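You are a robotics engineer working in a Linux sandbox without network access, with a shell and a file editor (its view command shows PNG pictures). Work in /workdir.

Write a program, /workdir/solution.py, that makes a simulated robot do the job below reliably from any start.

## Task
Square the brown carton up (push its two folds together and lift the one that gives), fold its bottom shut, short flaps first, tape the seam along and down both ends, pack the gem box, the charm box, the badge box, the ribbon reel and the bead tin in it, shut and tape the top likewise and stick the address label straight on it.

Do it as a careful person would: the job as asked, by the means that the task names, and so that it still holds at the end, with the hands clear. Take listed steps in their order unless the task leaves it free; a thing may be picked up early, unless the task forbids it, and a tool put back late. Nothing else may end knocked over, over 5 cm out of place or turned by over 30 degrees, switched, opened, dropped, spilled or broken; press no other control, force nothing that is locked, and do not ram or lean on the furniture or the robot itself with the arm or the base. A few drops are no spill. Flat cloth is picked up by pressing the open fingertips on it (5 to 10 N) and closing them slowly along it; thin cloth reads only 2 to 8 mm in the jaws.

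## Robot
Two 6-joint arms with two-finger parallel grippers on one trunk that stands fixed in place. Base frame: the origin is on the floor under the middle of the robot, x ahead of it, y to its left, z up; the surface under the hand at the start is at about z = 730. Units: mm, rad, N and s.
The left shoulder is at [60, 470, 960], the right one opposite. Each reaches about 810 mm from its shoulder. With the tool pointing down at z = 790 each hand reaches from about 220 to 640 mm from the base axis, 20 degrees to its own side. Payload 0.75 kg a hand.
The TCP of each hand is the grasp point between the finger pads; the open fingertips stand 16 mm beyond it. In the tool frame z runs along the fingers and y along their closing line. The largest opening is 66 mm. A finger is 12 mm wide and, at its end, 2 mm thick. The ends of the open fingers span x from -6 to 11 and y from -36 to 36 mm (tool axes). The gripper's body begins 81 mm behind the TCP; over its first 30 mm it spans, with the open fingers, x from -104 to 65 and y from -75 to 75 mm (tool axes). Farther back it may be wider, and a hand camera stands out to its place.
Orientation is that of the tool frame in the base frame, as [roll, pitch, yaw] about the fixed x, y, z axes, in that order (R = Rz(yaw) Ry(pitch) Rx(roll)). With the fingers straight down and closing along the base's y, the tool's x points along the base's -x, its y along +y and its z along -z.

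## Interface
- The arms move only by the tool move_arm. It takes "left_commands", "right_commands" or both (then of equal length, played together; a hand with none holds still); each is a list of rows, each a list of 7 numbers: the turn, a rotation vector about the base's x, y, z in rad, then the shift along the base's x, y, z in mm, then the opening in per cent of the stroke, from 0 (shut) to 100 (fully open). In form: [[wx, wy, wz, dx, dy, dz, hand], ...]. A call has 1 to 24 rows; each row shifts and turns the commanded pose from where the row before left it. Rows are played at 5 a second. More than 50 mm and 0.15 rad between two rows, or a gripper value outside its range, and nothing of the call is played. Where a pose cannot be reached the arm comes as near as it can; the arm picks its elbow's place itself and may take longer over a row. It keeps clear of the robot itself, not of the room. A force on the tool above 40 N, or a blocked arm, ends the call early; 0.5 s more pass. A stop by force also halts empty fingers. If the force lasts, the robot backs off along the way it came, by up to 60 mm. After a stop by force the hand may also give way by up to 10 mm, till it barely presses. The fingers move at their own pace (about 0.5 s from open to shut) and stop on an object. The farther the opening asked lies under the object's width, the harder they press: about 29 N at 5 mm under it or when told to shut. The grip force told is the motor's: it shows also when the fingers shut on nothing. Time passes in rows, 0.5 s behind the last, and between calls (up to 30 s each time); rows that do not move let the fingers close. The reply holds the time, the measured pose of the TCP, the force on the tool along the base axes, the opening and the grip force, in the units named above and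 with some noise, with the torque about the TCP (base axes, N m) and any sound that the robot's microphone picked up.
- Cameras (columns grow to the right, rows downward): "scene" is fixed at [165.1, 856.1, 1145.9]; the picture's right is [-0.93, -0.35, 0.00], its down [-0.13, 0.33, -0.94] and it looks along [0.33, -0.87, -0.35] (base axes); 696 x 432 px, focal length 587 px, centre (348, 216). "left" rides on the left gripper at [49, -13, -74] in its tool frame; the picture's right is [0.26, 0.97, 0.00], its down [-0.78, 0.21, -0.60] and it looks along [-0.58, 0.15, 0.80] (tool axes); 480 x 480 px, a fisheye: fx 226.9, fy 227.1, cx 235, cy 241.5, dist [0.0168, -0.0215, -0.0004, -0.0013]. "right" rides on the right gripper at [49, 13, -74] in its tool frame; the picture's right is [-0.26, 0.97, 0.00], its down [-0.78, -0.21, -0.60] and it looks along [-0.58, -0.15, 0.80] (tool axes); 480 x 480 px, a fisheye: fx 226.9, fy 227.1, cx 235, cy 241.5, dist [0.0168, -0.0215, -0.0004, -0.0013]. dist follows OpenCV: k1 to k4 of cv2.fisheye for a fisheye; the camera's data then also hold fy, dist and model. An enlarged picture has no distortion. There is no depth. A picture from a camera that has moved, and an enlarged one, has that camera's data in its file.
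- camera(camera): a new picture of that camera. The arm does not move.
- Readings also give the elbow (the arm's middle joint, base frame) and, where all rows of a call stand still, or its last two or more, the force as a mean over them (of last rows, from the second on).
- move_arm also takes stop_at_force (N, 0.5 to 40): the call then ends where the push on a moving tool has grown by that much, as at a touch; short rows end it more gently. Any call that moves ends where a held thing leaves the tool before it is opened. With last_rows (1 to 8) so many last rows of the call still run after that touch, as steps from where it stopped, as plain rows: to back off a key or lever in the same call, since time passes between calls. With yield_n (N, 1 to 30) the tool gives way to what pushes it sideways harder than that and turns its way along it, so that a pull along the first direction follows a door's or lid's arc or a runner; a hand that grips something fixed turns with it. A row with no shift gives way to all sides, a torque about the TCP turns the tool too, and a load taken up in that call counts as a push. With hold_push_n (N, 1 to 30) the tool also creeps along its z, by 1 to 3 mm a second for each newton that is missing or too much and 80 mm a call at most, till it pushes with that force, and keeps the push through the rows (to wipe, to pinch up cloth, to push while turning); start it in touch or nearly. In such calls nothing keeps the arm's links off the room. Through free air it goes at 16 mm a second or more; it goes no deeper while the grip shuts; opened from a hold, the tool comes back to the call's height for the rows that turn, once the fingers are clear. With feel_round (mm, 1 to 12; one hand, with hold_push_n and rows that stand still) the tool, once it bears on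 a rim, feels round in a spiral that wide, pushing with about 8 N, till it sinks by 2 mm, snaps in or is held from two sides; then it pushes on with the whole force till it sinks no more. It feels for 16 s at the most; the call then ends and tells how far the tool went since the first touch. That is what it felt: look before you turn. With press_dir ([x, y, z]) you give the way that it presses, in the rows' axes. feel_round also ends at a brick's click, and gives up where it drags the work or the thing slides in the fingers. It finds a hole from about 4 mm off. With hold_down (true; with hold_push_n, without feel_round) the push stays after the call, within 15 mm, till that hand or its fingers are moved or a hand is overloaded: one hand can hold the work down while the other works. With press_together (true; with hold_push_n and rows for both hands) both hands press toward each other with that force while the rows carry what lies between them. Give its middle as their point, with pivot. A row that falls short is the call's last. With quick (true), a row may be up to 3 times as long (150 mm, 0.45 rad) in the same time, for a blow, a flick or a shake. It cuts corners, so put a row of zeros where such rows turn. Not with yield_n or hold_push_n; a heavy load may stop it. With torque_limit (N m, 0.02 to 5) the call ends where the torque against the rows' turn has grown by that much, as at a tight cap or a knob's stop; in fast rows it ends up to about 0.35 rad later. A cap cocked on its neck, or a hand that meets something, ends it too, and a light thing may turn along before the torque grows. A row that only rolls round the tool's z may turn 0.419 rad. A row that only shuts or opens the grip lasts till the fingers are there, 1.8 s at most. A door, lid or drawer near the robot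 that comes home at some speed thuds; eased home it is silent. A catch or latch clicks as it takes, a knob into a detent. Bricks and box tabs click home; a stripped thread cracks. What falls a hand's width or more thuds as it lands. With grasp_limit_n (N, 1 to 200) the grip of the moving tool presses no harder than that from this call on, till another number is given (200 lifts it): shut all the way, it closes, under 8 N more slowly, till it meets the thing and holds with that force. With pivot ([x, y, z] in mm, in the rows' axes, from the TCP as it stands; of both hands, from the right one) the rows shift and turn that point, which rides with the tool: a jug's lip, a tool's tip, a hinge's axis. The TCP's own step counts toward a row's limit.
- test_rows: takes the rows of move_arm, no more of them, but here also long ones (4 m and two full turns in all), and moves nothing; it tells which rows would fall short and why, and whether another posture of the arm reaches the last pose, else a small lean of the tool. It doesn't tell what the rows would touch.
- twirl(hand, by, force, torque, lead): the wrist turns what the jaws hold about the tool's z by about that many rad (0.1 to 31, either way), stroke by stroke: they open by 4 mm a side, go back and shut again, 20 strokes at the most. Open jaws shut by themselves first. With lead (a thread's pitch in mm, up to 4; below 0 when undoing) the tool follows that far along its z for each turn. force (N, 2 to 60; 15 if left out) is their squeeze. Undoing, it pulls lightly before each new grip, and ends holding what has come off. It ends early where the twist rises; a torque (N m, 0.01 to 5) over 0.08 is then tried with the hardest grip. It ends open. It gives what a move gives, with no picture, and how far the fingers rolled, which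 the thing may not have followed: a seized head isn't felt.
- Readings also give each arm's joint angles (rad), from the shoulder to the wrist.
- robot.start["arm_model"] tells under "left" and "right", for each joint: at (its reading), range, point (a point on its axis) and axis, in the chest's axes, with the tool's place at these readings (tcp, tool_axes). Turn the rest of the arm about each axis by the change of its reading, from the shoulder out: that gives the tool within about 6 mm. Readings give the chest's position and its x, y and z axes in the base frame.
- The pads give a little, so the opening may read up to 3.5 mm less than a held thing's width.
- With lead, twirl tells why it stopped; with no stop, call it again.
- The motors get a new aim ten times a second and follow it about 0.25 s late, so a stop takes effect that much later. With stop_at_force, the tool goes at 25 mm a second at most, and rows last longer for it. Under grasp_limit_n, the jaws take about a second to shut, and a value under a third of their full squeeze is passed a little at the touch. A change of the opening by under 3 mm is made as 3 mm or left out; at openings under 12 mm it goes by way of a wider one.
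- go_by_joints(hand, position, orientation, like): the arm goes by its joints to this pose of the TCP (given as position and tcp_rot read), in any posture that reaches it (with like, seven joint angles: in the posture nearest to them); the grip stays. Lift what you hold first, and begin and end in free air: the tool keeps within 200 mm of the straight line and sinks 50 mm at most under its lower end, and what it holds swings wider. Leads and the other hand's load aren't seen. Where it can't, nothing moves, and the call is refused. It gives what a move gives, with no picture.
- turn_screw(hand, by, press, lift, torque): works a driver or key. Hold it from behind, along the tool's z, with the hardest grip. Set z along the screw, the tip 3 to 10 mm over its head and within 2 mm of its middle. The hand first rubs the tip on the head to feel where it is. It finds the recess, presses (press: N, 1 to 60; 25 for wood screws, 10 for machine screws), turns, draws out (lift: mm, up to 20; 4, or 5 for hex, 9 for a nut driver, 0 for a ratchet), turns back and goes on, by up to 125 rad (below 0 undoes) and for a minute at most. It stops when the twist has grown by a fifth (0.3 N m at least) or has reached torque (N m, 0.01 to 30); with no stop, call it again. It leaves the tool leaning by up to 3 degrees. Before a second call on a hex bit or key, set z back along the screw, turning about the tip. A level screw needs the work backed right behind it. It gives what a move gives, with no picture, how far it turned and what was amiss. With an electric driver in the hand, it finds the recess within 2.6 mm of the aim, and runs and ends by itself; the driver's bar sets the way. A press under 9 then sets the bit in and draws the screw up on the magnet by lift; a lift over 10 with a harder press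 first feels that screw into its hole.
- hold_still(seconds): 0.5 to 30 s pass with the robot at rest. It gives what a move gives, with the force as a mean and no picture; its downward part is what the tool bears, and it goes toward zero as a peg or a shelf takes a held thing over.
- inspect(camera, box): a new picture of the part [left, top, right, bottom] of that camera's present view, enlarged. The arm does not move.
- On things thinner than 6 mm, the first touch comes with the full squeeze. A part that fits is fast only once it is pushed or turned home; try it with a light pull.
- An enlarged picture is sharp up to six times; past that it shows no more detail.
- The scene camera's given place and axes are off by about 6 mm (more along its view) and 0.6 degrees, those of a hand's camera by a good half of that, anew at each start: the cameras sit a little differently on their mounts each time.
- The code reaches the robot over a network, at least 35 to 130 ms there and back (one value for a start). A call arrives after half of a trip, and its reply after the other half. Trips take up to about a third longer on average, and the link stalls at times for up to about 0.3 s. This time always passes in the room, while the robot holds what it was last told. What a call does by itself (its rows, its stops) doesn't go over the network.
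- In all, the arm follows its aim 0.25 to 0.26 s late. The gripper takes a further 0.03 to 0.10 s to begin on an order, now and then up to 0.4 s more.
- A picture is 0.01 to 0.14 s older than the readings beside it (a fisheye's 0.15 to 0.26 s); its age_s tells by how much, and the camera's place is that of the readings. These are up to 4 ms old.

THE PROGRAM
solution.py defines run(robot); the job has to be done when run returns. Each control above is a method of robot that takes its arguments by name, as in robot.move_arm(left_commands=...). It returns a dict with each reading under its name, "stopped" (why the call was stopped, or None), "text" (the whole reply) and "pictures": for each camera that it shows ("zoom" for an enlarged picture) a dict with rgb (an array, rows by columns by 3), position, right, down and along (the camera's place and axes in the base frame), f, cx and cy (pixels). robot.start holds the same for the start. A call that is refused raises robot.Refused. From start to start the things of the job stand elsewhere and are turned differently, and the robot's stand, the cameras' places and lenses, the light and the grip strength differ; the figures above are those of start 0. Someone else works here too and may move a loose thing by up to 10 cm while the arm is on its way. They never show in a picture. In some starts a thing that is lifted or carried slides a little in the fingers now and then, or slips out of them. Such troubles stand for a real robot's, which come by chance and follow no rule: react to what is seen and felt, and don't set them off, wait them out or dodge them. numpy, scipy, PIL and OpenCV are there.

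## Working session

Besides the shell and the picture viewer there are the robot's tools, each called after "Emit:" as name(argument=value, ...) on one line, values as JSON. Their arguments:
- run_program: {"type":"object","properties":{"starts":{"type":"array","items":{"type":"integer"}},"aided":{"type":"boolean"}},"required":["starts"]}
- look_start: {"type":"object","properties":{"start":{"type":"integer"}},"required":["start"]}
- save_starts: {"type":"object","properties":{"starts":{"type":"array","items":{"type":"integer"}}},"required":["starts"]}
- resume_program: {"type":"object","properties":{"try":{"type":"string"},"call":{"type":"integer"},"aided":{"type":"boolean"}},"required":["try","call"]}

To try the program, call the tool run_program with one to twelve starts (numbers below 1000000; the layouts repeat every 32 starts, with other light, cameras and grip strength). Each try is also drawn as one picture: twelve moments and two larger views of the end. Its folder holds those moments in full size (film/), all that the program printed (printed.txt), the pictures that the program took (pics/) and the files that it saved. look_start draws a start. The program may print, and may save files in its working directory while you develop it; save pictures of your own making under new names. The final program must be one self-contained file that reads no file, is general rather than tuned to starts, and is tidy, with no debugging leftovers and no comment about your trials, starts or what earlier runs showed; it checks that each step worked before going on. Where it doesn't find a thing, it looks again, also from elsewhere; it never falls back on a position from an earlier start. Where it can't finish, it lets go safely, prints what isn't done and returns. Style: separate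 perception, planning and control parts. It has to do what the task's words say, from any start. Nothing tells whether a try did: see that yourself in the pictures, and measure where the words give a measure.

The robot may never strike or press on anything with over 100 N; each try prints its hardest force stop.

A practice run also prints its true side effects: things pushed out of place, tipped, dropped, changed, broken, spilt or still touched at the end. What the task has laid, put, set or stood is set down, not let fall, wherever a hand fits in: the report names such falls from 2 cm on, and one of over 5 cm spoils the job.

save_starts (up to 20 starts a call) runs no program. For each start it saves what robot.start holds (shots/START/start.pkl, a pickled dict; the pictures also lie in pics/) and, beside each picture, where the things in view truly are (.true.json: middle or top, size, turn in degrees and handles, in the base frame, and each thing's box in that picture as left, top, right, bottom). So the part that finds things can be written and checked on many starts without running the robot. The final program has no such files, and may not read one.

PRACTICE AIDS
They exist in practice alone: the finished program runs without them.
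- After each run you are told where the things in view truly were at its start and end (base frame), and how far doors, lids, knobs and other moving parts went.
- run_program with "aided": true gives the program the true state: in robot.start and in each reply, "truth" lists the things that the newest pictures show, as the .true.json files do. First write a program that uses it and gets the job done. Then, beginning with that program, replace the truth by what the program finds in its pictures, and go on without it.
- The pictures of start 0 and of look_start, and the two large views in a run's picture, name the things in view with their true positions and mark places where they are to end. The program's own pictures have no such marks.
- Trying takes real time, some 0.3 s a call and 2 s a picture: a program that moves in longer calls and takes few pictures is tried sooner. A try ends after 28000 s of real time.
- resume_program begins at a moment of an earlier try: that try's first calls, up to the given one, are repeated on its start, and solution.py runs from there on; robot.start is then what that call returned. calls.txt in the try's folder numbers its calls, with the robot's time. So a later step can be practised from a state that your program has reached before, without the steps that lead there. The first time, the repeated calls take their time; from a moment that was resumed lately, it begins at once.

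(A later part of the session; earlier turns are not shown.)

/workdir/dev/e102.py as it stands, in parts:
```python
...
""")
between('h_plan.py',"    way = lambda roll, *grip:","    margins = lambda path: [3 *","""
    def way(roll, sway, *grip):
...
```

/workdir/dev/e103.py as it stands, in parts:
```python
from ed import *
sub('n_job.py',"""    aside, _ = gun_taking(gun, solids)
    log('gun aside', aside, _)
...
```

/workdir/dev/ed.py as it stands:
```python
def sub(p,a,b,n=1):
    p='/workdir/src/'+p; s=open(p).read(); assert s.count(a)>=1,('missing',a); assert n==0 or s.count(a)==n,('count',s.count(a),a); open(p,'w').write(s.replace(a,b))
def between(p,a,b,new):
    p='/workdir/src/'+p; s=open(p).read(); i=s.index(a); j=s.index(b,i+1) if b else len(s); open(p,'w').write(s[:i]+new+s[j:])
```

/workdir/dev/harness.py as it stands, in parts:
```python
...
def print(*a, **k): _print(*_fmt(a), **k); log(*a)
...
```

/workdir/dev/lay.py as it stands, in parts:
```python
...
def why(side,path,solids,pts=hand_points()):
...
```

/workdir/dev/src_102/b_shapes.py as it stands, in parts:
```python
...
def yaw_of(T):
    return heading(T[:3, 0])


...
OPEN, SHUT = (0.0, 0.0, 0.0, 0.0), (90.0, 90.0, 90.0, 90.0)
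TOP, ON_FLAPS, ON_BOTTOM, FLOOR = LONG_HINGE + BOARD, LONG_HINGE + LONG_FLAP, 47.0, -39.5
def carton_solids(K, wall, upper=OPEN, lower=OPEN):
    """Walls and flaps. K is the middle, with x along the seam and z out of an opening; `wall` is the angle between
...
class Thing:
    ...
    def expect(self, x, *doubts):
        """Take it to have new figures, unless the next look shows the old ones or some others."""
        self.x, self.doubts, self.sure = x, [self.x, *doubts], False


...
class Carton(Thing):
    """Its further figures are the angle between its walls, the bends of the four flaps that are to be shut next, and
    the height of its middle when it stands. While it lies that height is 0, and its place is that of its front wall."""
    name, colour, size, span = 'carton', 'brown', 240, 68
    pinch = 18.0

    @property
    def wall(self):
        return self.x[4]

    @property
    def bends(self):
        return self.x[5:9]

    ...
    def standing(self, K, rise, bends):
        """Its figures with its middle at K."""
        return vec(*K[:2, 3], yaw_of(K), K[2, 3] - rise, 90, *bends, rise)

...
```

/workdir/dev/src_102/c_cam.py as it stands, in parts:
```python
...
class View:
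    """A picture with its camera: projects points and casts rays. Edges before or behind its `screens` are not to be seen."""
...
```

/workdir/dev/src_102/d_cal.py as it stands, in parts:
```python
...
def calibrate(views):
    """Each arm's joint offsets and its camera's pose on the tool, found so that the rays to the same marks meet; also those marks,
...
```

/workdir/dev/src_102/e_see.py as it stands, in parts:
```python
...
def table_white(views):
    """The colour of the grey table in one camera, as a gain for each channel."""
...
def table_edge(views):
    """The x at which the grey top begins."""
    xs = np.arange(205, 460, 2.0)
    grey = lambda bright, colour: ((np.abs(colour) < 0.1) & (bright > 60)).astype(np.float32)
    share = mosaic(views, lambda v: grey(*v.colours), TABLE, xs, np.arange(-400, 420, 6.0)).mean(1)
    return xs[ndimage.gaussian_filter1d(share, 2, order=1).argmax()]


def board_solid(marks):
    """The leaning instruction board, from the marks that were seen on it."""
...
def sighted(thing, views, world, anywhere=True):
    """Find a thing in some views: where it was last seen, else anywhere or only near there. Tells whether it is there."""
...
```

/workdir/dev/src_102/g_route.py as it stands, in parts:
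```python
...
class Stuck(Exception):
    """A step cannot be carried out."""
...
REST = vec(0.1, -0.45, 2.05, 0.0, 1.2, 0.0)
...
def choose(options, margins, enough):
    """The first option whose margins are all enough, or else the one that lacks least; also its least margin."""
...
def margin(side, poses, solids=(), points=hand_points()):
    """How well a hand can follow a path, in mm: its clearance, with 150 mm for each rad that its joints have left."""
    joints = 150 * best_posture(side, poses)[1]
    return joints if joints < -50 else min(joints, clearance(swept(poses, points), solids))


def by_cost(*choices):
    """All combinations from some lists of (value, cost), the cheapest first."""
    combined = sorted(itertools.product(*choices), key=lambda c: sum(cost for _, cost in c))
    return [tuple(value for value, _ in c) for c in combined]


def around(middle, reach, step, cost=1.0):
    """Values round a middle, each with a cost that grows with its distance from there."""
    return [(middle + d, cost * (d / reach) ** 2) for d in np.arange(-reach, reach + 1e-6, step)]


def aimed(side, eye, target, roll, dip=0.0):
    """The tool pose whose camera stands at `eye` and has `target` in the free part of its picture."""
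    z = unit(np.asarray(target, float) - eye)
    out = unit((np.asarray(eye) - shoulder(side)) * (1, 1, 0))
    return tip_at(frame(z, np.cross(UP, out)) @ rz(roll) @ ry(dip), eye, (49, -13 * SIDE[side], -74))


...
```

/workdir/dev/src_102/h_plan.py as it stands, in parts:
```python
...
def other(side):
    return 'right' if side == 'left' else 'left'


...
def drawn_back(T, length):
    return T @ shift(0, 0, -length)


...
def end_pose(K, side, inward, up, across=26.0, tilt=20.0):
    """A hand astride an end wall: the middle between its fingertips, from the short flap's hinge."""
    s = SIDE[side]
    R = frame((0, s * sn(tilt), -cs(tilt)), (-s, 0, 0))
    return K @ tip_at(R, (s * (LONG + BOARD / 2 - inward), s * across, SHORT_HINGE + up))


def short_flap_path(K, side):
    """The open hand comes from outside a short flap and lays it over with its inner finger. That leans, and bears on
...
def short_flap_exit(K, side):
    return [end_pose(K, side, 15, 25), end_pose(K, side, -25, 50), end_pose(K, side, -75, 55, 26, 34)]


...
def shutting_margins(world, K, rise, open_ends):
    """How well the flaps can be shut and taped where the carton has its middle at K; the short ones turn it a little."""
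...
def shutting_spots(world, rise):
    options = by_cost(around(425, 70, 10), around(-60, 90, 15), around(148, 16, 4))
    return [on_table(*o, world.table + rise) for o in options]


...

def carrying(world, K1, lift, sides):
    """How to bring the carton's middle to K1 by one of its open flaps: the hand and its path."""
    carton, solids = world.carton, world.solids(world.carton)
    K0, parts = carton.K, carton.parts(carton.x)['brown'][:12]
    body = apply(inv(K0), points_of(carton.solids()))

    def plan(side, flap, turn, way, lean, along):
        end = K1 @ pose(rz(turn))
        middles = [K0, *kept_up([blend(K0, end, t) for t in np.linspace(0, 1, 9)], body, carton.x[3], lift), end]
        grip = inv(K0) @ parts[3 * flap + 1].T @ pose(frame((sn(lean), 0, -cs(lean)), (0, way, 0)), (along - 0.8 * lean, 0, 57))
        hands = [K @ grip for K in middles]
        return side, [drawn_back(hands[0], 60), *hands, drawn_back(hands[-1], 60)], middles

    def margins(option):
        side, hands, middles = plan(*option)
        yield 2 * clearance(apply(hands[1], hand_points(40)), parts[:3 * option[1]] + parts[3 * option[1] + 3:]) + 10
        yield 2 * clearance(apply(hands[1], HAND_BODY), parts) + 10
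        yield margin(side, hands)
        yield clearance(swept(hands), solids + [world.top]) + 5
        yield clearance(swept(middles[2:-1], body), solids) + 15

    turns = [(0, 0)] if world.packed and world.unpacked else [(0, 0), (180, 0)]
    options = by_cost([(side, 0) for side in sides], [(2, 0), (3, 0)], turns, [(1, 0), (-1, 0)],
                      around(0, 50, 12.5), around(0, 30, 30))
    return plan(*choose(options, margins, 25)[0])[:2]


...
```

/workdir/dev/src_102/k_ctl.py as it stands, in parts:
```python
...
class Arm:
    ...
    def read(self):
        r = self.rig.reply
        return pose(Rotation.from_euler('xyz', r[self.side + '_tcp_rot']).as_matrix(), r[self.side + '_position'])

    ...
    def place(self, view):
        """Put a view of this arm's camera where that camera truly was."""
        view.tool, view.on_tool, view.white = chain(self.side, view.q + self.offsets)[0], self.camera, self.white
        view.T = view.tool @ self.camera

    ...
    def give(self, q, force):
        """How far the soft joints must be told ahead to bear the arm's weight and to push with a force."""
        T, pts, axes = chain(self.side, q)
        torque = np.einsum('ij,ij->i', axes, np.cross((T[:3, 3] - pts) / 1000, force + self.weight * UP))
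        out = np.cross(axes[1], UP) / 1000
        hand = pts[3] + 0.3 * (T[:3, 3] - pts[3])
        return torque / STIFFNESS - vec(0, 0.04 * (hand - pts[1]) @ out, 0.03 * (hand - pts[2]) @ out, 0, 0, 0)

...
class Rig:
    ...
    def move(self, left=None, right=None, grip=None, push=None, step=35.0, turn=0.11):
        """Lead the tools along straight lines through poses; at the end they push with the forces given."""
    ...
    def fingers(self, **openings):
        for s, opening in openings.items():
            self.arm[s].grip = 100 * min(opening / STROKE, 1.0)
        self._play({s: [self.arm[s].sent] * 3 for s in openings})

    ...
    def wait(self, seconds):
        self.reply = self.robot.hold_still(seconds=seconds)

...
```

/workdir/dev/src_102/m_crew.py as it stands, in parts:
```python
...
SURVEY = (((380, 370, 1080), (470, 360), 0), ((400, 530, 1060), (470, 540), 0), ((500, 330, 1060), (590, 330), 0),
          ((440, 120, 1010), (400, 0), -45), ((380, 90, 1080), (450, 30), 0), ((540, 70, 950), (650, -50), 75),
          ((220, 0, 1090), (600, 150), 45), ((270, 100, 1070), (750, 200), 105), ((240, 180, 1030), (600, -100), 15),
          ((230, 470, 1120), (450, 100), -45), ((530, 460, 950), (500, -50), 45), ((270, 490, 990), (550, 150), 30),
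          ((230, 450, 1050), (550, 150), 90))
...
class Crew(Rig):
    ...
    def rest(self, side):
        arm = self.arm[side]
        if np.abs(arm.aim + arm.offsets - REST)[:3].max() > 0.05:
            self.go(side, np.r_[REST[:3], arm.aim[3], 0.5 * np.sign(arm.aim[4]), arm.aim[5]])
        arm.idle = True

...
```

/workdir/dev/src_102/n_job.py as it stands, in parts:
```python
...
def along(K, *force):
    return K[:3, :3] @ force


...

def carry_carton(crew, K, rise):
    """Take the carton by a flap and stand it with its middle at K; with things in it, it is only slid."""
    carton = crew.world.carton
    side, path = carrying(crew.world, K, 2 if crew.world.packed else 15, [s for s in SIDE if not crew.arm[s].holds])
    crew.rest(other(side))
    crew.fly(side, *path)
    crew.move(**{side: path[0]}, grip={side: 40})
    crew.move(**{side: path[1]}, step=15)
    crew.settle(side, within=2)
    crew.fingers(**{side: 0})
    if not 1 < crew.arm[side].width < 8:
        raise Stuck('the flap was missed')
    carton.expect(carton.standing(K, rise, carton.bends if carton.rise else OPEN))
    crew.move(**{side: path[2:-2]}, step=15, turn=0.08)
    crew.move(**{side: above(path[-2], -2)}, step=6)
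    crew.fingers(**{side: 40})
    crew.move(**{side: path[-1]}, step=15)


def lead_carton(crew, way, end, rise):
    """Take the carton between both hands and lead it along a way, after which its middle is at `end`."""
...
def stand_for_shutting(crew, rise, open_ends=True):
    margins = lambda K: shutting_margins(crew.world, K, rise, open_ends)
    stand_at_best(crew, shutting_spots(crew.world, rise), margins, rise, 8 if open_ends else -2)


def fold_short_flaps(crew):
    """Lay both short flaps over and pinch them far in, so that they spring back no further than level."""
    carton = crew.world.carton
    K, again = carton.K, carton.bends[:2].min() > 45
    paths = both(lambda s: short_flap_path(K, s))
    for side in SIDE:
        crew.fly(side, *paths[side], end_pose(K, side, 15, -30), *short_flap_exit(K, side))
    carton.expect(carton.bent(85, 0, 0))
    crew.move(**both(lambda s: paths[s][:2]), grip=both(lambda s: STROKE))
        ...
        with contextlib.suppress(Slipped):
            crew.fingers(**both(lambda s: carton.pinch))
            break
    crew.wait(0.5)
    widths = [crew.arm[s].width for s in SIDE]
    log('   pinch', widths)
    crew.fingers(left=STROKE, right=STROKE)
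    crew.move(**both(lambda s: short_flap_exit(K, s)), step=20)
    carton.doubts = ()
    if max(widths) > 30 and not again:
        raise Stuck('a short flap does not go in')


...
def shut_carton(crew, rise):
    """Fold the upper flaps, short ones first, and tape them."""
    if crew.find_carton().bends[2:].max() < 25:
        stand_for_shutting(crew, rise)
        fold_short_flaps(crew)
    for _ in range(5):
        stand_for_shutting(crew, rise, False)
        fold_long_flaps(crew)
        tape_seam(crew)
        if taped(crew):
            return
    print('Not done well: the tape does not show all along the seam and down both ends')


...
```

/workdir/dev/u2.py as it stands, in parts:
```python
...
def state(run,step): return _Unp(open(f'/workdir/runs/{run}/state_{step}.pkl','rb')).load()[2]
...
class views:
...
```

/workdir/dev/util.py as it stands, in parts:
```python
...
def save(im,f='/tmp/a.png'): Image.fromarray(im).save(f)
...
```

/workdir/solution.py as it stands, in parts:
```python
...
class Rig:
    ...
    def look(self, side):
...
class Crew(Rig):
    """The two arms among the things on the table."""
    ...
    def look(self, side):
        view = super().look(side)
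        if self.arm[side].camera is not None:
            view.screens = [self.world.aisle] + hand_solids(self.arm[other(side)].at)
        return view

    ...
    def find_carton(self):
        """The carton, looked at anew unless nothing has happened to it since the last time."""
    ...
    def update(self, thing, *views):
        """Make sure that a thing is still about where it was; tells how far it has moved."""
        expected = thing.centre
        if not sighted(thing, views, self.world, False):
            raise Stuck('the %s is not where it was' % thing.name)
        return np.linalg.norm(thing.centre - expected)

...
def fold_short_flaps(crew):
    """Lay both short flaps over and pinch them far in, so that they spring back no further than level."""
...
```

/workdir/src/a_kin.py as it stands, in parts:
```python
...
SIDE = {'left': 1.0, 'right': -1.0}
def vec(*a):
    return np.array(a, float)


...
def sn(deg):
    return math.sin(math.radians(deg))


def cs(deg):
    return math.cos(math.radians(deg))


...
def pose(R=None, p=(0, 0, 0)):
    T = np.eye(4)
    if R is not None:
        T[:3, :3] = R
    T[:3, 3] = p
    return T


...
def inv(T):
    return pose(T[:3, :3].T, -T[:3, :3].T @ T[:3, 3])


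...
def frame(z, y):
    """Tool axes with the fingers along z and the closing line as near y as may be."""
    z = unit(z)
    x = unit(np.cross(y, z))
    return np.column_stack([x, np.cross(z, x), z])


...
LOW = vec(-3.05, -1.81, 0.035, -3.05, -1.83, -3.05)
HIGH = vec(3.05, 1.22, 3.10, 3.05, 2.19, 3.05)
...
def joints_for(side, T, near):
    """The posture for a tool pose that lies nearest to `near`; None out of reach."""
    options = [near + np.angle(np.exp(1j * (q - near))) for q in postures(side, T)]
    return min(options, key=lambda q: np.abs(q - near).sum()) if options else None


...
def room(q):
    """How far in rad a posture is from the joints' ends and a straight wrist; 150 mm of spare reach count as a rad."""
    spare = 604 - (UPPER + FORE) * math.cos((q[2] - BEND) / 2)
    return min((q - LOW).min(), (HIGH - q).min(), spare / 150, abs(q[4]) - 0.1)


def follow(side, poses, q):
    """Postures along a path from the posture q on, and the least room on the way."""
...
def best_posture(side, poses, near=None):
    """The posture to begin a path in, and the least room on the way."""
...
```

View /workdir/runs/102_start196/film.png

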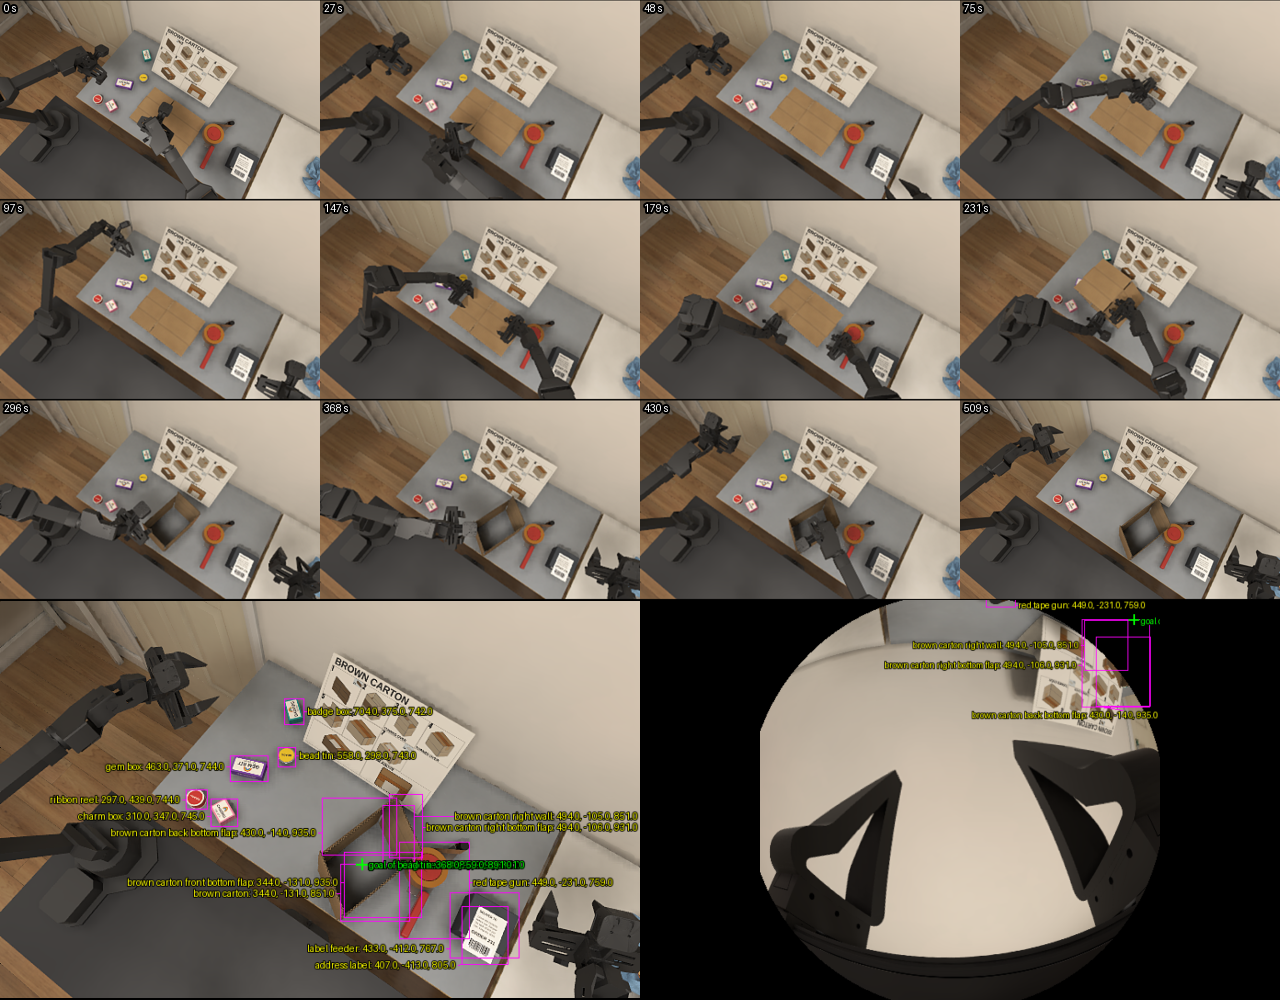

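```bash
cd /workdir/runs/102_start196; ls pics/*.png | wc -l; cat pics/205_left.json | cut -c1-700; python3 - <<'E'
from PIL import Image
n=['162_left','165_right','187_left','190_right','205_left','208_right','229_left','232_right']
im=Image.new('RGB',(4*380,2*380))
for i,k in enumerate(n): im.paste(Image.open(f'pics/{k}.png').convert('RGB').resize((380,380)),(380*(i%4),380*(i//4)))
im.save('/tmp/a.png')
E
ls pics/*.png | tr '\n' ' ' | sed 's/pics\///g; s/.png//g'; ls film; sed -n '/^class View/,/def project/p' /workdir/src/c_cam.py | head -40
```

```text
47
{"position": [198.9, 115.3, 1110.2], "right": [0.6902, 0.7057, 0.1593], "down": [0.2376, -0.4291, 0.8714], "along": [0.6835, -0.5637, -0.4639], "f": 226.9, "cx": 235.0, "cy": 241.5, "fy": 227.1, "dist": [0.0168, -0.0215, -0.0004, -0.0013], "model": "fisheye", "age_s": 0.233}
000_left 000_right 000_scene 008_right 011_right 015_right 018_right 022_right 025_right 029_right 032_right 036_right 040_right 043_right 047_right 050_right 055_left 059_left 062_left 066_left 069_left 073_left 076_left 080_left 084_left 088_left 092_left 095_left 099_left 104_left 109_right 120_left 123_right 162_left 165_right 187_left 190_right 205_left 208_right 229_left 232_right 251_left 255_right 268_left 272_right 290_left 294_right 00_0s.png
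01_27s.png
02_48s.png
03_75s.png
04_97s.png
05_147s.png
06_179s.png
07_231s.png
08_296s.png
09_368s.png
10_430s.png
11_509s.png
class View:
    """A picture with its camera: projects points and casts rays. Edges before or behind its `screens` are not to be seen."""
    screens = ()

    def __init__(self, pic, T=None):
        self.pic = pic
        self.rgb = np.ascontiguousarray(pic['rgb'])
        self.h, self.w = self.rgb.shape[:2]
        self.f = vec(pic['f'], pic.get('fy', pic['f']))
        self.c = vec(pic['cx'], pic['cy'])
        self.dist = np.asarray(pic['dist'], float) if pic.get('model') == 'fisheye' else None
        if T is None:
            u, _, vt = np.linalg.svd(np.column_stack([pic['right'], pic['down'], pic['along']]))
            T = pose(u @ vt, pic['position'])
        self.T, self.tinted = T, (None, None)

    def moved(self, T):
        return View(self.pic, T)

    @property
    def eye(self):
        return self.T[:3, 3]

    def _bent(self, t):
        k, t2 = self.dist, t * t
        return t * (1 + t2 * (k[0] + t2 * (k[1] + t2 * (k[2] + t2 * k[3]))))

    def pixel_of(self, p):
        """Pixels of points given in the camera's own axes."""
        if self.dist is None:
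            return p[..., :2] / np.maximum(p[..., 2:], 1e-3) * self.f + self.c - 0.5
        r = np.maximum(np.hypot(p[..., 0], p[..., 1]), 1e-9)
        t = np.minimum(np.arctan2(r, p[..., 2]), 1.45)
        return p[..., :2] * (self._bent(t) / r)[..., None] * self.f + self.c - 0.5

    def project(self, pts):
```

View /tmp/a.png

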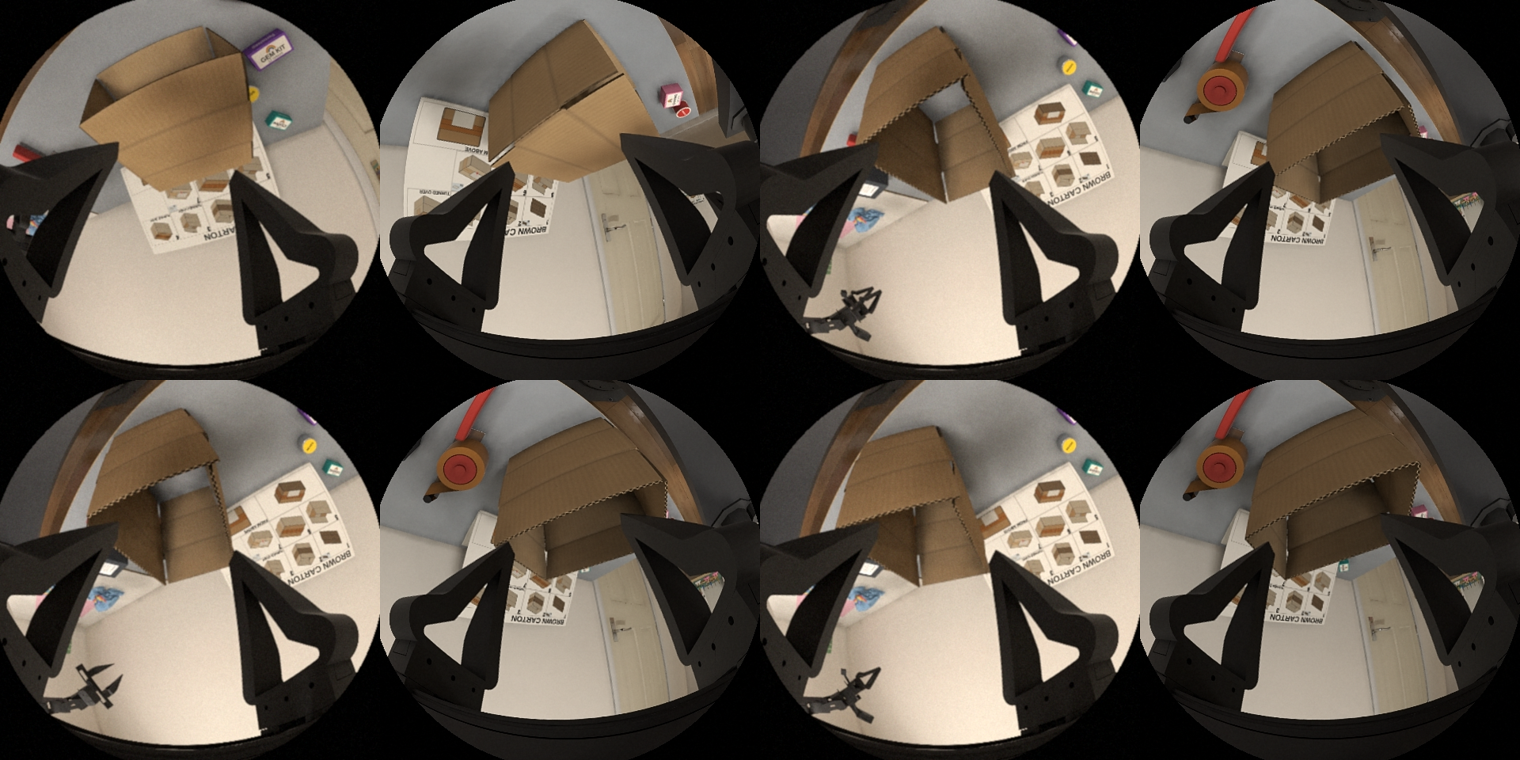

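```bash
cd /workdir/dev; cat > g34.py <<'E'
exec(open('lay.py').read())
np.set_printoptions(precision=2,suppress=True)
run='/workdir/runs/102_start196/pics/'
ref=state('100_start132','square'); 
V0,_=None,None
vv=views('100_start132'); nominal={}
for n in vv:
    kw,r=vv.L[n]; s=kw['camera']
    if s not in nominal:
        vv.c.reply=r; nominal[s]=inv(vv.c.arm[s].read)@vv[n].__class__(dict(r['pictures'][s],rgb=np.zeros((2,2,3),np.uint8))).T
    if len(nominal)==2: break
files=sorted(glob.glob(run+'*.png'))[3:]
def load(f,guess):
    side=f.split('_')[-1][:-4]; p=json.load(open(f[:-3]+'json')); p['rgb']=np.array(Image.open(f).convert('RGB')); v=View(p)
    T=v.T@inv(nominal[side]); v.side,v.opening,v.on_tool=side,66,nominal[side]
    v.q=joints_for(side,T,guess) if guess is not None else best_posture(side,[T],REST)[0]; return v
V=[];i=0
for side in ('right','left'):
    m=vec(1,SIDE[side],1)
    for eye,target,roll in SURVEY:
        V.append(load(files[i],joints_for(side,aimed(side,eye*m,(*target,750)*m,roll*SIDE[side]),REST))); i+=1
found,marks,rays=calibrate(V); print(rays,{s:np.degrees(found[s][0]) for s in SIDE}); print('132:',{s:np.degrees(ref.arm[s].offsets) for s in SIDE})
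c=ref; w=c.world
for s,a in c.arm.items(): a.offsets,a.camera=found[s]; a.white=table_white([v for v in V if v.side==s])
for v in V: c.arm[v.side].place(v)
w.board=board_solid(marks); print('edge',w.edge,table_edge(V))
Ks=[]
for a,b,guess in (('187_left','190_right',(400,-40,150)),('205_left','208_right',(380,-50,155)),('229_left','232_right',(380,-50,155)),('251_left','255_right',(380,-60,158)),('268_left','272_right',(380,-60,158)),('290_left','294_right',(385,-70,160))):
    W=[load(run+k+'.png',None) for k in (a,b)]
    for v in W: c.arm[v.side].place(v); v.screens=[w.aisle]
    w.carton.x=np.r_[guess,w.table,80,0,0,0,0,ON_FLAPS]; w.carton.doubts=()
    ok=sighted(w.carton,W,w); print(a,ok,w.carton.x.round(),round(w.carton.match.share,2),np.round(list(shutting_margins(w,w.carton.K,ON_FLAPS,True)))); Ks.append(w.carton.x.copy())
best,m=choose(shutting_spots(w,ON_FLAPS),lambda K:shutting_margins(w,K,ON_FLAPS,True),20); print('spot',best[:2,3],yaw_of(best),m)
for x in Ks[1:]:
    w.carton.x=x; K=w.carton.K
    for s in SIDE:
        P=short_flap_path(K,s); q,l=best_posture(s,P+[end_pose(K,s,15,-30),*short_flap_exit(K,s)],REST); qs,_=follow(s,P,q); A=c.arm[s]
        sent=np.array([q-A.offsets+A.give(q-A.offsets,along(K,-3.5*SIDE[s],0,-2.5)) for q in qs])
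        print('  ',s,round(l,2),'sent room',np.round([room(q) for q in sent[:8]],2),sent[1],sent[6],P[1][:3,3].round())
print(LOW,HIGH)
pickle.dump((found,Ks),open('/tmp/196.pkl','wb'))
E
python3 g34.py; grep -n "ROBOT_BODY *=" -A3 ../src/b_shapes.py; grep -a "^spot\|== stand\|== square\|STOP" ../runs/100_start132/printed.txt | head -5
```

```text
8538 {'left': array([ 0.06, -0.56,  0.38, -1.76,  1.57,  2.44]), 'right': array([ 2.28, -0.17, -0.28, -5.22, -0.38, -2.47])}
132: {'left': array([ 0.03, -0.56,  0.41, -1.71,  1.51,  1.76]), 'right': array([ 2.3 , -0.09, -0.28, -5.21, -0.38, -2.5 ])}
edge 239.0 239.0
187_left False [400. -40. 150. 732.  80.   0.   0.   0.   0. 121.] 0.81 [83. -2. 21. 32. 66. 31. 55. 57. 84. 45. 35.]
205_left False [380. -50. 155. 732.  80.   0.   0.   0.   0. 121.] 0.81 [63. -0. 28. 32. 49. 40. 73. 59. 64. 28. 35.]
229_left True [385. -35. 157. 733.  74.  -1.  -5.  -2.  11. 121.] 0.69 [68. 10. 31. 32. 53. 22. 73. 65. 59. 25. 36.]
251_left True [387. -60. 159. 733.  74.  -1.  -3.  -2.  11. 121.] 0.7 [ 70. -12.  31.  32.  54.  30.  73.  68.  55.  14.  36.]
268_left False [380. -60. 158. 732.  80.   0.   0.   0.   0. 121.] 0.7 [63. -9. 26. 31. 48. 39. 73. 63. 56. 16. 35.]
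290_left True [386. -35. 158. 733.  73.  -1.  -1.  -2.  11. 121.] 0.7 [69. 10. 31. 32. 54. 19. 73. 66. 57. 22. 36.]
spot [375. -15.] 156.0 20.672863696614172
   left 0.49 sent room [0.77 0.78 0.82 0.79 0.7  0.61 0.59 0.57] [ 1.04  0.26  1.66  0.63  0.88 -1.3 ] [ 1.03  0.46  1.3   0.33  1.13 -1.09] [218.   6. 958.]
   right 0.27 sent room [0.39 0.46 0.54 0.47 0.42 0.37 0.41 0.44] [ 0.53  0.56  1.18  0.5   0.94 -0.72] [ 0.66  0.57  1.12  0.27  1.15 -0.47] [ 542. -106.  958.]
   left 0.55 sent room [0.74 0.76 0.79 0.85 0.75 0.66 0.64 0.62] [ 1.03  0.24  1.7   0.63  0.86 -1.28] [ 1.02  0.43  1.35  0.32  1.11 -1.07] [221.  13. 959.]
   right 0.14 sent room [0.26 0.33 0.41 0.34 0.29 0.24 0.29 0.32] [ 0.56  0.64  1.03  0.49  1.01 -0.71] [ 0.68  0.65  0.97  0.28  1.22 -0.49] [550. -84. 959.]
   left 0.4 sent room [0.74 0.75 0.79 0.71 0.61 0.51 0.5  0.48] [ 1.06  0.31  1.59  0.59  0.85 -1.18] [ 1.05  0.51  1.21  0.3   1.14 -0.98] [221. -17. 959.]
   right 0.2 sent room [0.29 0.36 0.45 0.39 0.34 0.3  0.35 0.38] [ 0.51  0.62  1.07  0.53  1.02 -0.8 ] [ 0.64  0.61  1.05  0.3   1.2  -0.57] [ 553. -103.  959.]
   left 0.43 sent room [0.74 0.75 0.79 0.73 0.63 0.54 0.52 0.51] [ 1.07  0.3   1.61  0.6   0.85 -1.2 ] [ 1.05  0.5   1.24  0.31  1.13 -1.01] [215. -13. 958.]
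   right 0.26 sent room [0.36 0.43 0.51 0.45 0.4  0.36 0.4  0.44] [ 0.52  0.58  1.15  0.53  0.98 -0.79] [ 0.65  0.57  1.11  0.29  1.16 -0.54] [ 545. -107.  958.]
   left 0.54 sent room [0.73 0.74 0.78 0.84 0.74 0.65 0.64 0.62] [ 1.03  0.24  1.69  0.62  0.84 -1.25] [ 1.02  0.43  1.35  0.32  1.1  -1.05] [221.  11. 959.]
   right 0.13 sent room [0.24 0.31 0.39 0.32 0.27 0.23 0.27 0.3 ] [ 0.56  0.66  1.    0.5   1.02 -0.72] [ 0.68  0.66  0.95  0.28  1.23 -0.5 ] [552. -81. 959.]
[-3.05 -1.81  0.04 -3.05 -1.83 -3.05] [3.05 1.22 3.1  3.05 2.19 3.05]
78:ROBOT_BODY = [block((-300, 192), (-700, 700), (0, 845)), *(drum(80, (-130, 30), shift(*shoulder(side))) for side in SIDE)]
79-
80-
81-def finger_points(opening):
== square 141 (cpu 4) [482 154  -5  90]
spot [365 -30 156  48  24  24  32  39  37  73  58  57  20  35]
== stand 163 (cpu 5) [362 -29 157  85]
   [174] STOP stopped in row 1 (right hand): the held thing left the tool <shut_carton:2352 fold_short_flaps:2164>
spot [405  45 135 111  64  23  53  55  39  54]
```

```bash
cd /workdir/dev; cat >> g34.py <<'E'
import base64
w.carton.x=Ks[2]
D=dict(arms={s:(a.offsets,a.camera,a.white) for s,a in c.arm.items()},x=[t.x for t in w.loose],names=[t.name for t in w.loose],table=w.table,edge=w.edge,marks=marks)
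open('st196.txt','w').write(base64.b64encode(pickle.dumps(D)).decode())
for a,b in (('162_left','165_right'),('187_left','190_right'),('205_left','208_right')):
    W=[load(run+k+'.png',None) for k in (a,b)]
    for v in W: c.arm[v.side].place(v); v.screens=[w.aisle]
    for g in ([(482,154,-5)] if a[:3]=='162' else [(400,-10,150),(420,0,145),(385,-35,157),(370,-10,157),(400,-30,165)]):
        w.carton.x=np.r_[g,w.table,80,0,0,0,0,0 if a[:3]=='162' else ON_FLAPS]; w.carton.doubts=()
        if sighted(w.carton,W,w): print(a,w.carton.x.round(),round(w.carton.match.share,2),np.round(list(shutting_margins(w,w.carton.K,ON_FLAPS,True)))); break
E
python3 g34.py | tail -3; cat > h196.py <<'E'

import pickle as _pk, base64 as _b64
def log(*a): print(*[np.round(x,1) if isinstance(x,(np.ndarray,float)) else x for x in a])
note=log
def _tg(*a): pass
_in=_tg
def _trace(e):
    import traceback
    return ' '.join('%s:%d'%(f.name,f.lineno) for f in traceback.extract_tb(e.__traceback__))
class _R:
    def __init__(s,r): s.r=r; s.start=r.start; s.Refused=r.Refused; s.loud=False; s.T={}
    def __getattr__(s,n):
        def f(**k):
            r=getattr(s.r,n)(**k); s.T.update({t['name']:t for t in r.get('truth',[])})
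            if r.get('stopped') or 'out of reach' in r['text']: print('   !!',r['stopped'],'|',' '.join(r['text'].split())[:420], np.round(r['left_force']),np.round(r['right_force']))
            elif s.loud and n=='move_arm': print('   F',np.round(r['left_force']),np.round(r['right_force']),[np.round(s.crew.arm[h].lag) for h in SIDE])
            return r
        return f
def _crew(robot):
    R=_R(robot); crew=Crew(R); R.crew=crew; D=_pk.loads(_b64.b64decode(_ST)); w=crew.world
    for s,a in crew.arm.items(): a.offsets,a.camera,a.white=D['arms'][s]
    for t in w.loose: t.x=D['x'][D['names'].index(t.name)].copy()
    w.table,w.edge,w.board=D['table'],D['edge'],board_solid(D['marks']); w.gun.home=w.gun.T; w.carton.sure=False
    return crew
E
cat > x1.py <<'E'
def run(robot):
    crew=_crew(robot); print(crew.find_carton().x.round())
    crew.robot.loud=True
    try: fold_short_flaps(crew)
    except Stuck as e: print(e,_trace(e))
    crew.robot.loud=False
    for s in SIDE: crew.look(s)
    robot.camera(camera='scene')
E
cat > mk196.sh <<'E'
cd /workdir/dev; (cat ../src/[a-y]_*.py; echo "_ST='$(cat st196.txt)'"; cat h196.py $1) > ../solution.py; python3 -m py_compile ../solution.py
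E
sh mk196.sh x1.py
```

```text
   right 0.13 sent room [0.24 0.31 0.39 0.32 0.27 0.23 0.27 0.3 ] [ 0.56  0.66  1.    0.5   1.02 -0.72] [ 0.68  0.66  0.95  0.28  1.23 -0.5 ] [552. -81. 959.]
[-3.05 -1.81  0.04 -3.05 -1.83 -3.05] [3.05 1.22 3.1  3.05 2.19 3.05]
162_left [479. 150.  -6. 733.  90.  -3.  -0.   2.   2.   0.] 0.77 [  162.     0. -1350.    32.   -51. -1350. -1350. -1350.   -50. -1345. -1345.]
```

Emit:
resume_program(try="102_start196", call=176, aided=true)

```text
start 196: the program ran to its end; ended at 368 s after 21 calls; force stops 0; side effects: oc carton left bottom is still touched; oc carton right bottom is still touched; picture: runs/103_start196/film.png
truly, at the start (base frame, mm): brown carton middle [427.0, 111.0, 732.0], turned -94.0 degrees; gem box middle [463.0, 371.0, 744.0], turned 110.0 degrees; brown carton inside top [387.0, 113.0, 808.0], turned -94.0 degrees; charm box middle [310.0, 347.0, 745.0], turned -115.0 degrees; badge box middle [704.0, 375.0, 742.0], turned 48.0 degrees; ribbon reel middle [297.0, 439.0, 744.0], turned 98.0 degrees; bead tin middle [558.0, 297.0, 743.0], turned 119.0 degrees; address label middle [407.0, -413.0, 805.0], turned -87.0 degrees; brown carton back bottom flap middle [333.0, -33.0, 741.0], turned to 0.0 degrees (shut 90.0, open 0.0); brown carton front bottom flap middle [343.0, 116.0, 732.0], turned to 0.0 degrees (shut 90.0, open 0.0); brown carton back wall middle [417.0, -39.0, 741.0], turned to 178.0 degrees (shut 90.0, open 0.0); brown carton left bottom flap middle [349.0, 151.0, 738.0], turned to 0.0 degrees (shut 90.0, open 0.0); brown carton left wall middle [429.0, 146.0, 738.0], turned to 2.0 degrees (shut 90.0, open 0.0); brown carton back top flap middle [501.0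, -44.0, 741.0], turned to 0.0 degrees (shut 90.0, open 0.0); brown carton front top flap middle [510.0, 105.0, 732.0], turned to 0.0 degrees (shut 90.0, open 0.0); brown carton left top flap middle [509.0, 141.0, 738.0], turned to 0.0 degrees (shut 90.0, open 0.0)
truly, at the end (base frame, mm): brown carton middle [346.0, -104.0, 851.0], turned -25.0 degrees; gem box middle [463.0, 371.0, 744.0], turned 110.0 degrees; brown carton inside top [378.0, -35.0, 892.0], turned -25.0 degrees; charm box middle [310.0, 347.0, 745.0], turned -115.0 degrees; badge box middle [704.0, 375.0, 742.0], turned 48.0 degrees; ribbon reel middle [297.0, 439.0, 744.0], turned 98.0 degrees; bead tin middle [558.0, 298.0, 743.0], turned 119.0 degrees; address label middle [407.0, -413.0, 805.0], turned -87.0 degrees; brown carton left bottom flap middle [296.0, -1.0, 933.0], turned to 4.6 degrees (shut 90.0, open 0.0); brown carton right bottom flap middle [496.0, -94.0, 933.0], turned to -0.5 degrees (shut 90.0, open 0.0); brown carton right wall middle [497.0, -92.0, 853.0], turned to 74.5 degrees (shut 90.0, open 0.0); brown carton left wall middle [294.0, 2.0, 853.0], turned to 74.5 degrees (shut 90.0, open 0.0); brown carton front bottom flap middle [346.0, -106.0, 935.0], turned to -0.5 degrees (shut 90.0, open 0.0); brown carton back bottom flap middle [440.0, 6.0, 937.0], turned to 11.6 degrees (shut 90.0, open 0.0); brown carton right top flap middle [498.0, -90.0, 773.0], turned to 0.0 degrees (shut 90.0, open 0.0); brown carton left top flap middle [295.0, 4.0, 773.0], turned to 0.0 degrees (shut 90.0, open 0.0)
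truly, parts that move: brown carton back bottom flap turns from 90 (shut) to 0 (open) degrees: 0 at the start, 0 to 32.1 on the way, 11.6 at the end; brown carton front bottom flap turns from 90 (shut) to 0 (open) degrees: 0 at the start, -1.6 to 0.3 on the way, -0.5 at the end; brown carton back wall turns from 90 (shut) to 0 (open) degrees: 178 at the start, 45.4 to 178 on the way, 105.5 at the end; brown carton left bottom flap turns from 90 (shut) to 0 (open) degrees: 0 at the start, -3.5 to 4.6 on the way, 4.6 at the end; brown carton left wall turns from 90 (shut) to 0 (open) degrees: 2 at the start, 2 to 134.6 on the way, 74.5 at the end; brown carton back top flap turns from 90 (shut) to 0 (open) degrees: 0 at the start, -5.9 to 0.1 on the way, 0.1 at the end; brown carton front top flap turns from 90 (shut) to 0 (open) degrees: 0 at the start, 0 to 9.6 on the way, 0.2 at the end; brown carton left top flap turns from 90 (shut) to 0 (open) degrees: 0 at the start, 0 to 0 on the way, 0 at the end
[388. -17. 155. 732.  81.  -3.  -4.  -4.  10. 121.]
   F [ 5. -3.  4.] [ 7. -0.  4.] [array([-3.,  0.,  5.]), array([-189.,  351.,  -81.])]
   F [ 1. -2.  4.] [6. 0. 4.] [array([240., 382., 187.]), array([-3.,  1.,  3.])]
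   F [ 1. -1.  4.] [-17.  -9.  -3.] [array([2., 1., 2.]), array([-111., -381.,  190.])]
   F [-6.  8.  1.] [18. 10.  1.] [array([-13.,   8.,   6.]), array([11., -7.,  4.])]
   !! stopped in row 11 (right hand): the arm was blocked (hand on something outside); the commanded pose is now the measured one | t: 365.8 left_position: [240.1, 3.3, 957.2] left_tcp_rot: [3.142, 0.401, 1.04] left_force: [3.9, -9.1, 4.3] left_torque: [0.06, -0.13, 0.08] left_width: 65.6 left_finger_force: 0.1 left_joint angles: [1.068, 0.377, 0.0, 1.45, 0.379, 1.131, -1.164] left_elbow: [140.0, 324.9, 1216.9] right_position: [551.1, -116.4, 953.4] right_tcp_rot: [3.072, 0.365, -2.212] right_force: [-15.8, -12.1, -3.3] right_torque: [0.12, -0.02 [ 4. -9.  4.] [-16. -12.  -3.]
a move ended early run:2600 fold_short_flaps:2165 move:1701 _play:1663
```

```bash
cd /workdir/dev; for f in ../runs/09[79]_*/log.txt ../runs/10[01]_*/log.txt; do awk '/\] carton \[/{l=$0} /   short \[/{if(l!=""){print l; l=""}}' $f; done | sed 's/.*carton \[//; s/\].*//' | awk '$6<40{m=($8>$9)?$8:$9; print m}' | sort -n | uniq -c | tr '\n' ';'; echo
sed -n '/^def carton_solids/,/^def /p' ../src/b_shapes.py | head -24; sed -n '/    def expect/,/^class World/p' ../src/b_shapes.py | grep -A8 "def expect\|def bent\|def standing" | head -40
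cat > e105.py <<'E'
from ed import *
sub('h_plan.py','''def carrying(world, K1, lift, sides):''','''def flap_grip(way, lean, along=0.0):
    """The tool's pose in an open flap's axes."""
    return pose(frame((sn(lean), 0, -cs(lean)), (0, way, 0)), (along - 0.8 * lean, 0, 57))


def unbending(world, flap, to):
    """How to bend an open flap outward to the angle `to`, and back upright: the hand and its path."""
    carton, solids = world.carton, world.solids(world.carton)
    bends = [*np.linspace(carton.bends[flap], to, 4), to / 2, 0]
    frames = [carton_solids(carton.K, carton.wall, [bend] * 4)[3 * flap + 1].T for bend in bends]

    def plan(side, way, lean):
        hands = [F @ flap_grip(way, lean) for F in frames]
        return side, [drawn_back(hands[0], 60), *hands, drawn_back(hands[-1], 60)]

    options = by_cost([(side, 0) for side in SIDE], [(1, 0), (-1, 0)], around(0, 25, 12.5))
    return choose(itertools.starmap(plan, options), lambda p: [margin(*p, solids)], 25)[0]


def carrying(world, K1, lift, sides):''')
sub('h_plan.py',"parts[3 * flap + 1].T @ pose(frame((sn(lean), 0, -cs(lean)), (0, way, 0)), (along - 0.8 * lean, 0, 57))","parts[3 * flap + 1].T @ flap_grip(way, lean, along)")
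between('n_job.py','def carry_carton(crew, K, rise):',"    crew.rest(other(side))",'''def take_flap(crew, side, path):
    """Grip an open flap at the second pose of a path."""
''')
sub('n_job.py',"""        raise Stuck('the flap was missed')
""",'''        raise Stuck('the flap was missed')


def carry_carton(crew, K, rise):
    """Take the carton by a flap and stand it with its middle at K; with things in it, it is only slid."""
    carton = crew.world.carton
    side, path = carrying(crew.world, K, 2 if crew.world.packed else 15, [s for s in SIDE if not crew.arm[s].holds])
    take_flap(crew, side, path)
''')
sub('n_job.py','''def fold_short_flaps(crew):''','''def right_long_flaps(crew):
    """Bend the long flaps back out where they lean in, since their ends would block the short ones."""
    carton = crew.find_carton()
    allowed, carton.lean_allowed = carton.lean_allowed, 3
    for more in (0, 10, 20):
        flap = 2 + carton.bends[2:].argmax()
        if carton.bends[flap] < allowed or carton.bends[:2].max() > 30:
            return
        side, path = unbending(crew.world, flap, -12 - carton.bends[flap] - more)
        note('unbend', flap, side, carton.x.round())
        take_flap(crew, side, path)
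        carton.expect(carton.standing(carton.K, carton.rise, OPEN))
        crew.move(**{side: path[2]}, step=5, turn=0.06, push={side: (0, 0, -4)})
        crew.move(**{side: path[3:5]}, step=5, turn=0.06, push={side: (0, 0, -4)})
        crew.wait(1)
        crew.move(**{side: path[5:-1]}, step=5, turn=0.06)
        crew.fingers(**{side: 40})
        crew.move(**{side: path[-1]}, step=15)
        crew.find_carton()


def fold_short_flaps(crew):''')
sub('n_job.py',"""        stand_for_shutting(crew, rise)
        fold_short_flaps(crew)
""","""        stand_for_shutting(crew, rise)
        right_long_flaps(crew)
        fold_short_flaps(crew)
""")
sub('n_job.py',"""    carton.doubts = ()
    if max(widths) > 30""","""    carton.doubts, carton.lean_allowed = (), Carton.lean_allowed
    if max(widths) > 30""")
sub('b_shapes.py',"    pinch = 18.0\n","    pinch = 18.0  # the opening to which a short flap is pinched against its wall\n    lean_allowed = 7  # how far the open long flaps may lean in; less after the short ones would not fold\n")
E
python3 e105.py; cat > x2.py <<'E'
def run(robot):
    crew=_crew(robot); T=crew.robot.T
    def st(): print(crew.find_carton().x.round(),{k[13:]:v.get('angle',v.get('turned_to')) for k,v in T.items() if 'bottom flap' in k or 'left wall' in k})
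    st(); print(T.get('brown carton left wall'))
    crew.robot.loud=True
    try:
        right_long_flaps(crew); st(); fold_short_flaps(crew); crew.robot.loud=False; st()
    except Stuck as e: print(e,_trace(e))
    robot.camera(camera='scene')
E
sh mk196.sh x2.py; cat > g35.py <<'E'
exec(open('lay.py').read())
c=state('100_start132','stand'); w=c.world; w.carton.x=vec(388,-17,155,732,81,-3,-4,-4,10,121)
for f in (2,3):
    s,p=unbending(w,f,-22); why(s,p,w.solids(w.carton)); print([ (inv(w.carton.K)@T)[:3,3].round() for T in p])
E
python3 g35.py
```

```text
      2 -2;      4 -1;      7 0;     24 1;     25 2;     19 3;      9 4;      1 5;
def carton_solids(K, wall, upper=OPEN, lower=OPEN):
    """Walls and flaps. K is the middle, with x along the seam and z out of an opening; `wall` is the angle between
    the walls. The flaps' bends come in the order: end at +x, end at -x, side at +y, side at -y."""
    slant = vec(cs(wall), sn(wall), 0)
    sides = ((vec(LONG, 0, 0), wall - 180), (vec(-LONG, 0, 0), wall), (SHORT * slant, 0), (-SHORT * slant, 180))
    sizes = 2 * ((SHORT, SHORT_HINGE, SHORT_FLAP),) + 2 * ((LONG, LONG_HINGE, LONG_FLAP),)
    solids, face = [], (-BOARD / 2, BOARD / 2)
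    for (middle, yaw), (half, hinge, length), *bends in zip(sides, sizes, upper, lower):
        P = K @ pose(rz(yaw), middle) @ shift(0, BOARD / 2, 0)
        solids.append(block((-half - 1, half + 1), face, (-hinge, hinge), P))
        for end, bend in zip((1, -1), bends):
            solids.append(block((2.5 - half, half - 2.5), face, (0, end * length), P @ pose(rx(end * bend), (0, 0, end * hinge))))
    return solids


def lying(C, wall):
    def expect(self, x, *doubts):
        """Take it to have new figures, unless the next look shows the old ones or some others."""
        self.x, self.doubts, self.sure = x, [self.x, *doubts], False


class Item(Thing):
    """A thing to pack: a box (x along its length) or a drum with a coloured disc on top."""
    shares, play, taken = (0.55, 0.55), 4, False

--
    def standing(self, K, rise, bends):
        """Its figures with its middle at K."""
        return vec(*K[:2, 3], yaw_of(K), K[2, 3] - rise, 90, *bends, rise)

    def bent(self, short, far, near):
        """Its figures with the upper flaps at other bends."""
        return np.r_[self.x[:5], short, short, near, far, self.x[9]]

    def parts(self, x):
        K, rise = self.middle(x), round(x[9])
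        shade = [block((-106, 106), (-71, 71), (-rise, 1 - rise), K)] if rise else []
        return {'brown': carton_solids(K, x[4], x[5:9], SHUT if rise == ON_BOTTOM else OPEN) + shade}

   right 58 reach=77 reach=100 s0=117 s0=111 s0=108 s0=116 reach=83 reach=58
[array([ 12.,  84., 163.]), array([ 12.,  80., 103.]), array([ 12.,  86., 102.]), array([ 12.,  92., 101.]), array([12., 97., 99.]), array([ 12.,  87., 102.]), array([ 12.,  76., 103.]), array([ 12.,  76., 163.])]
   left 78 reach=78 reach=84 reach=104 sing=105 sing=88 sing=105 reach=103 reach=101
[array([ 34., -56., 156.]), array([  8., -66., 102.]), array([  8., -76., 103.]), array([  8., -87., 102.]), array([  8., -97.,  99.]), array([  8., -87., 102.]), array([  8., -76., 103.]), array([ 34., -76., 157.])]
```

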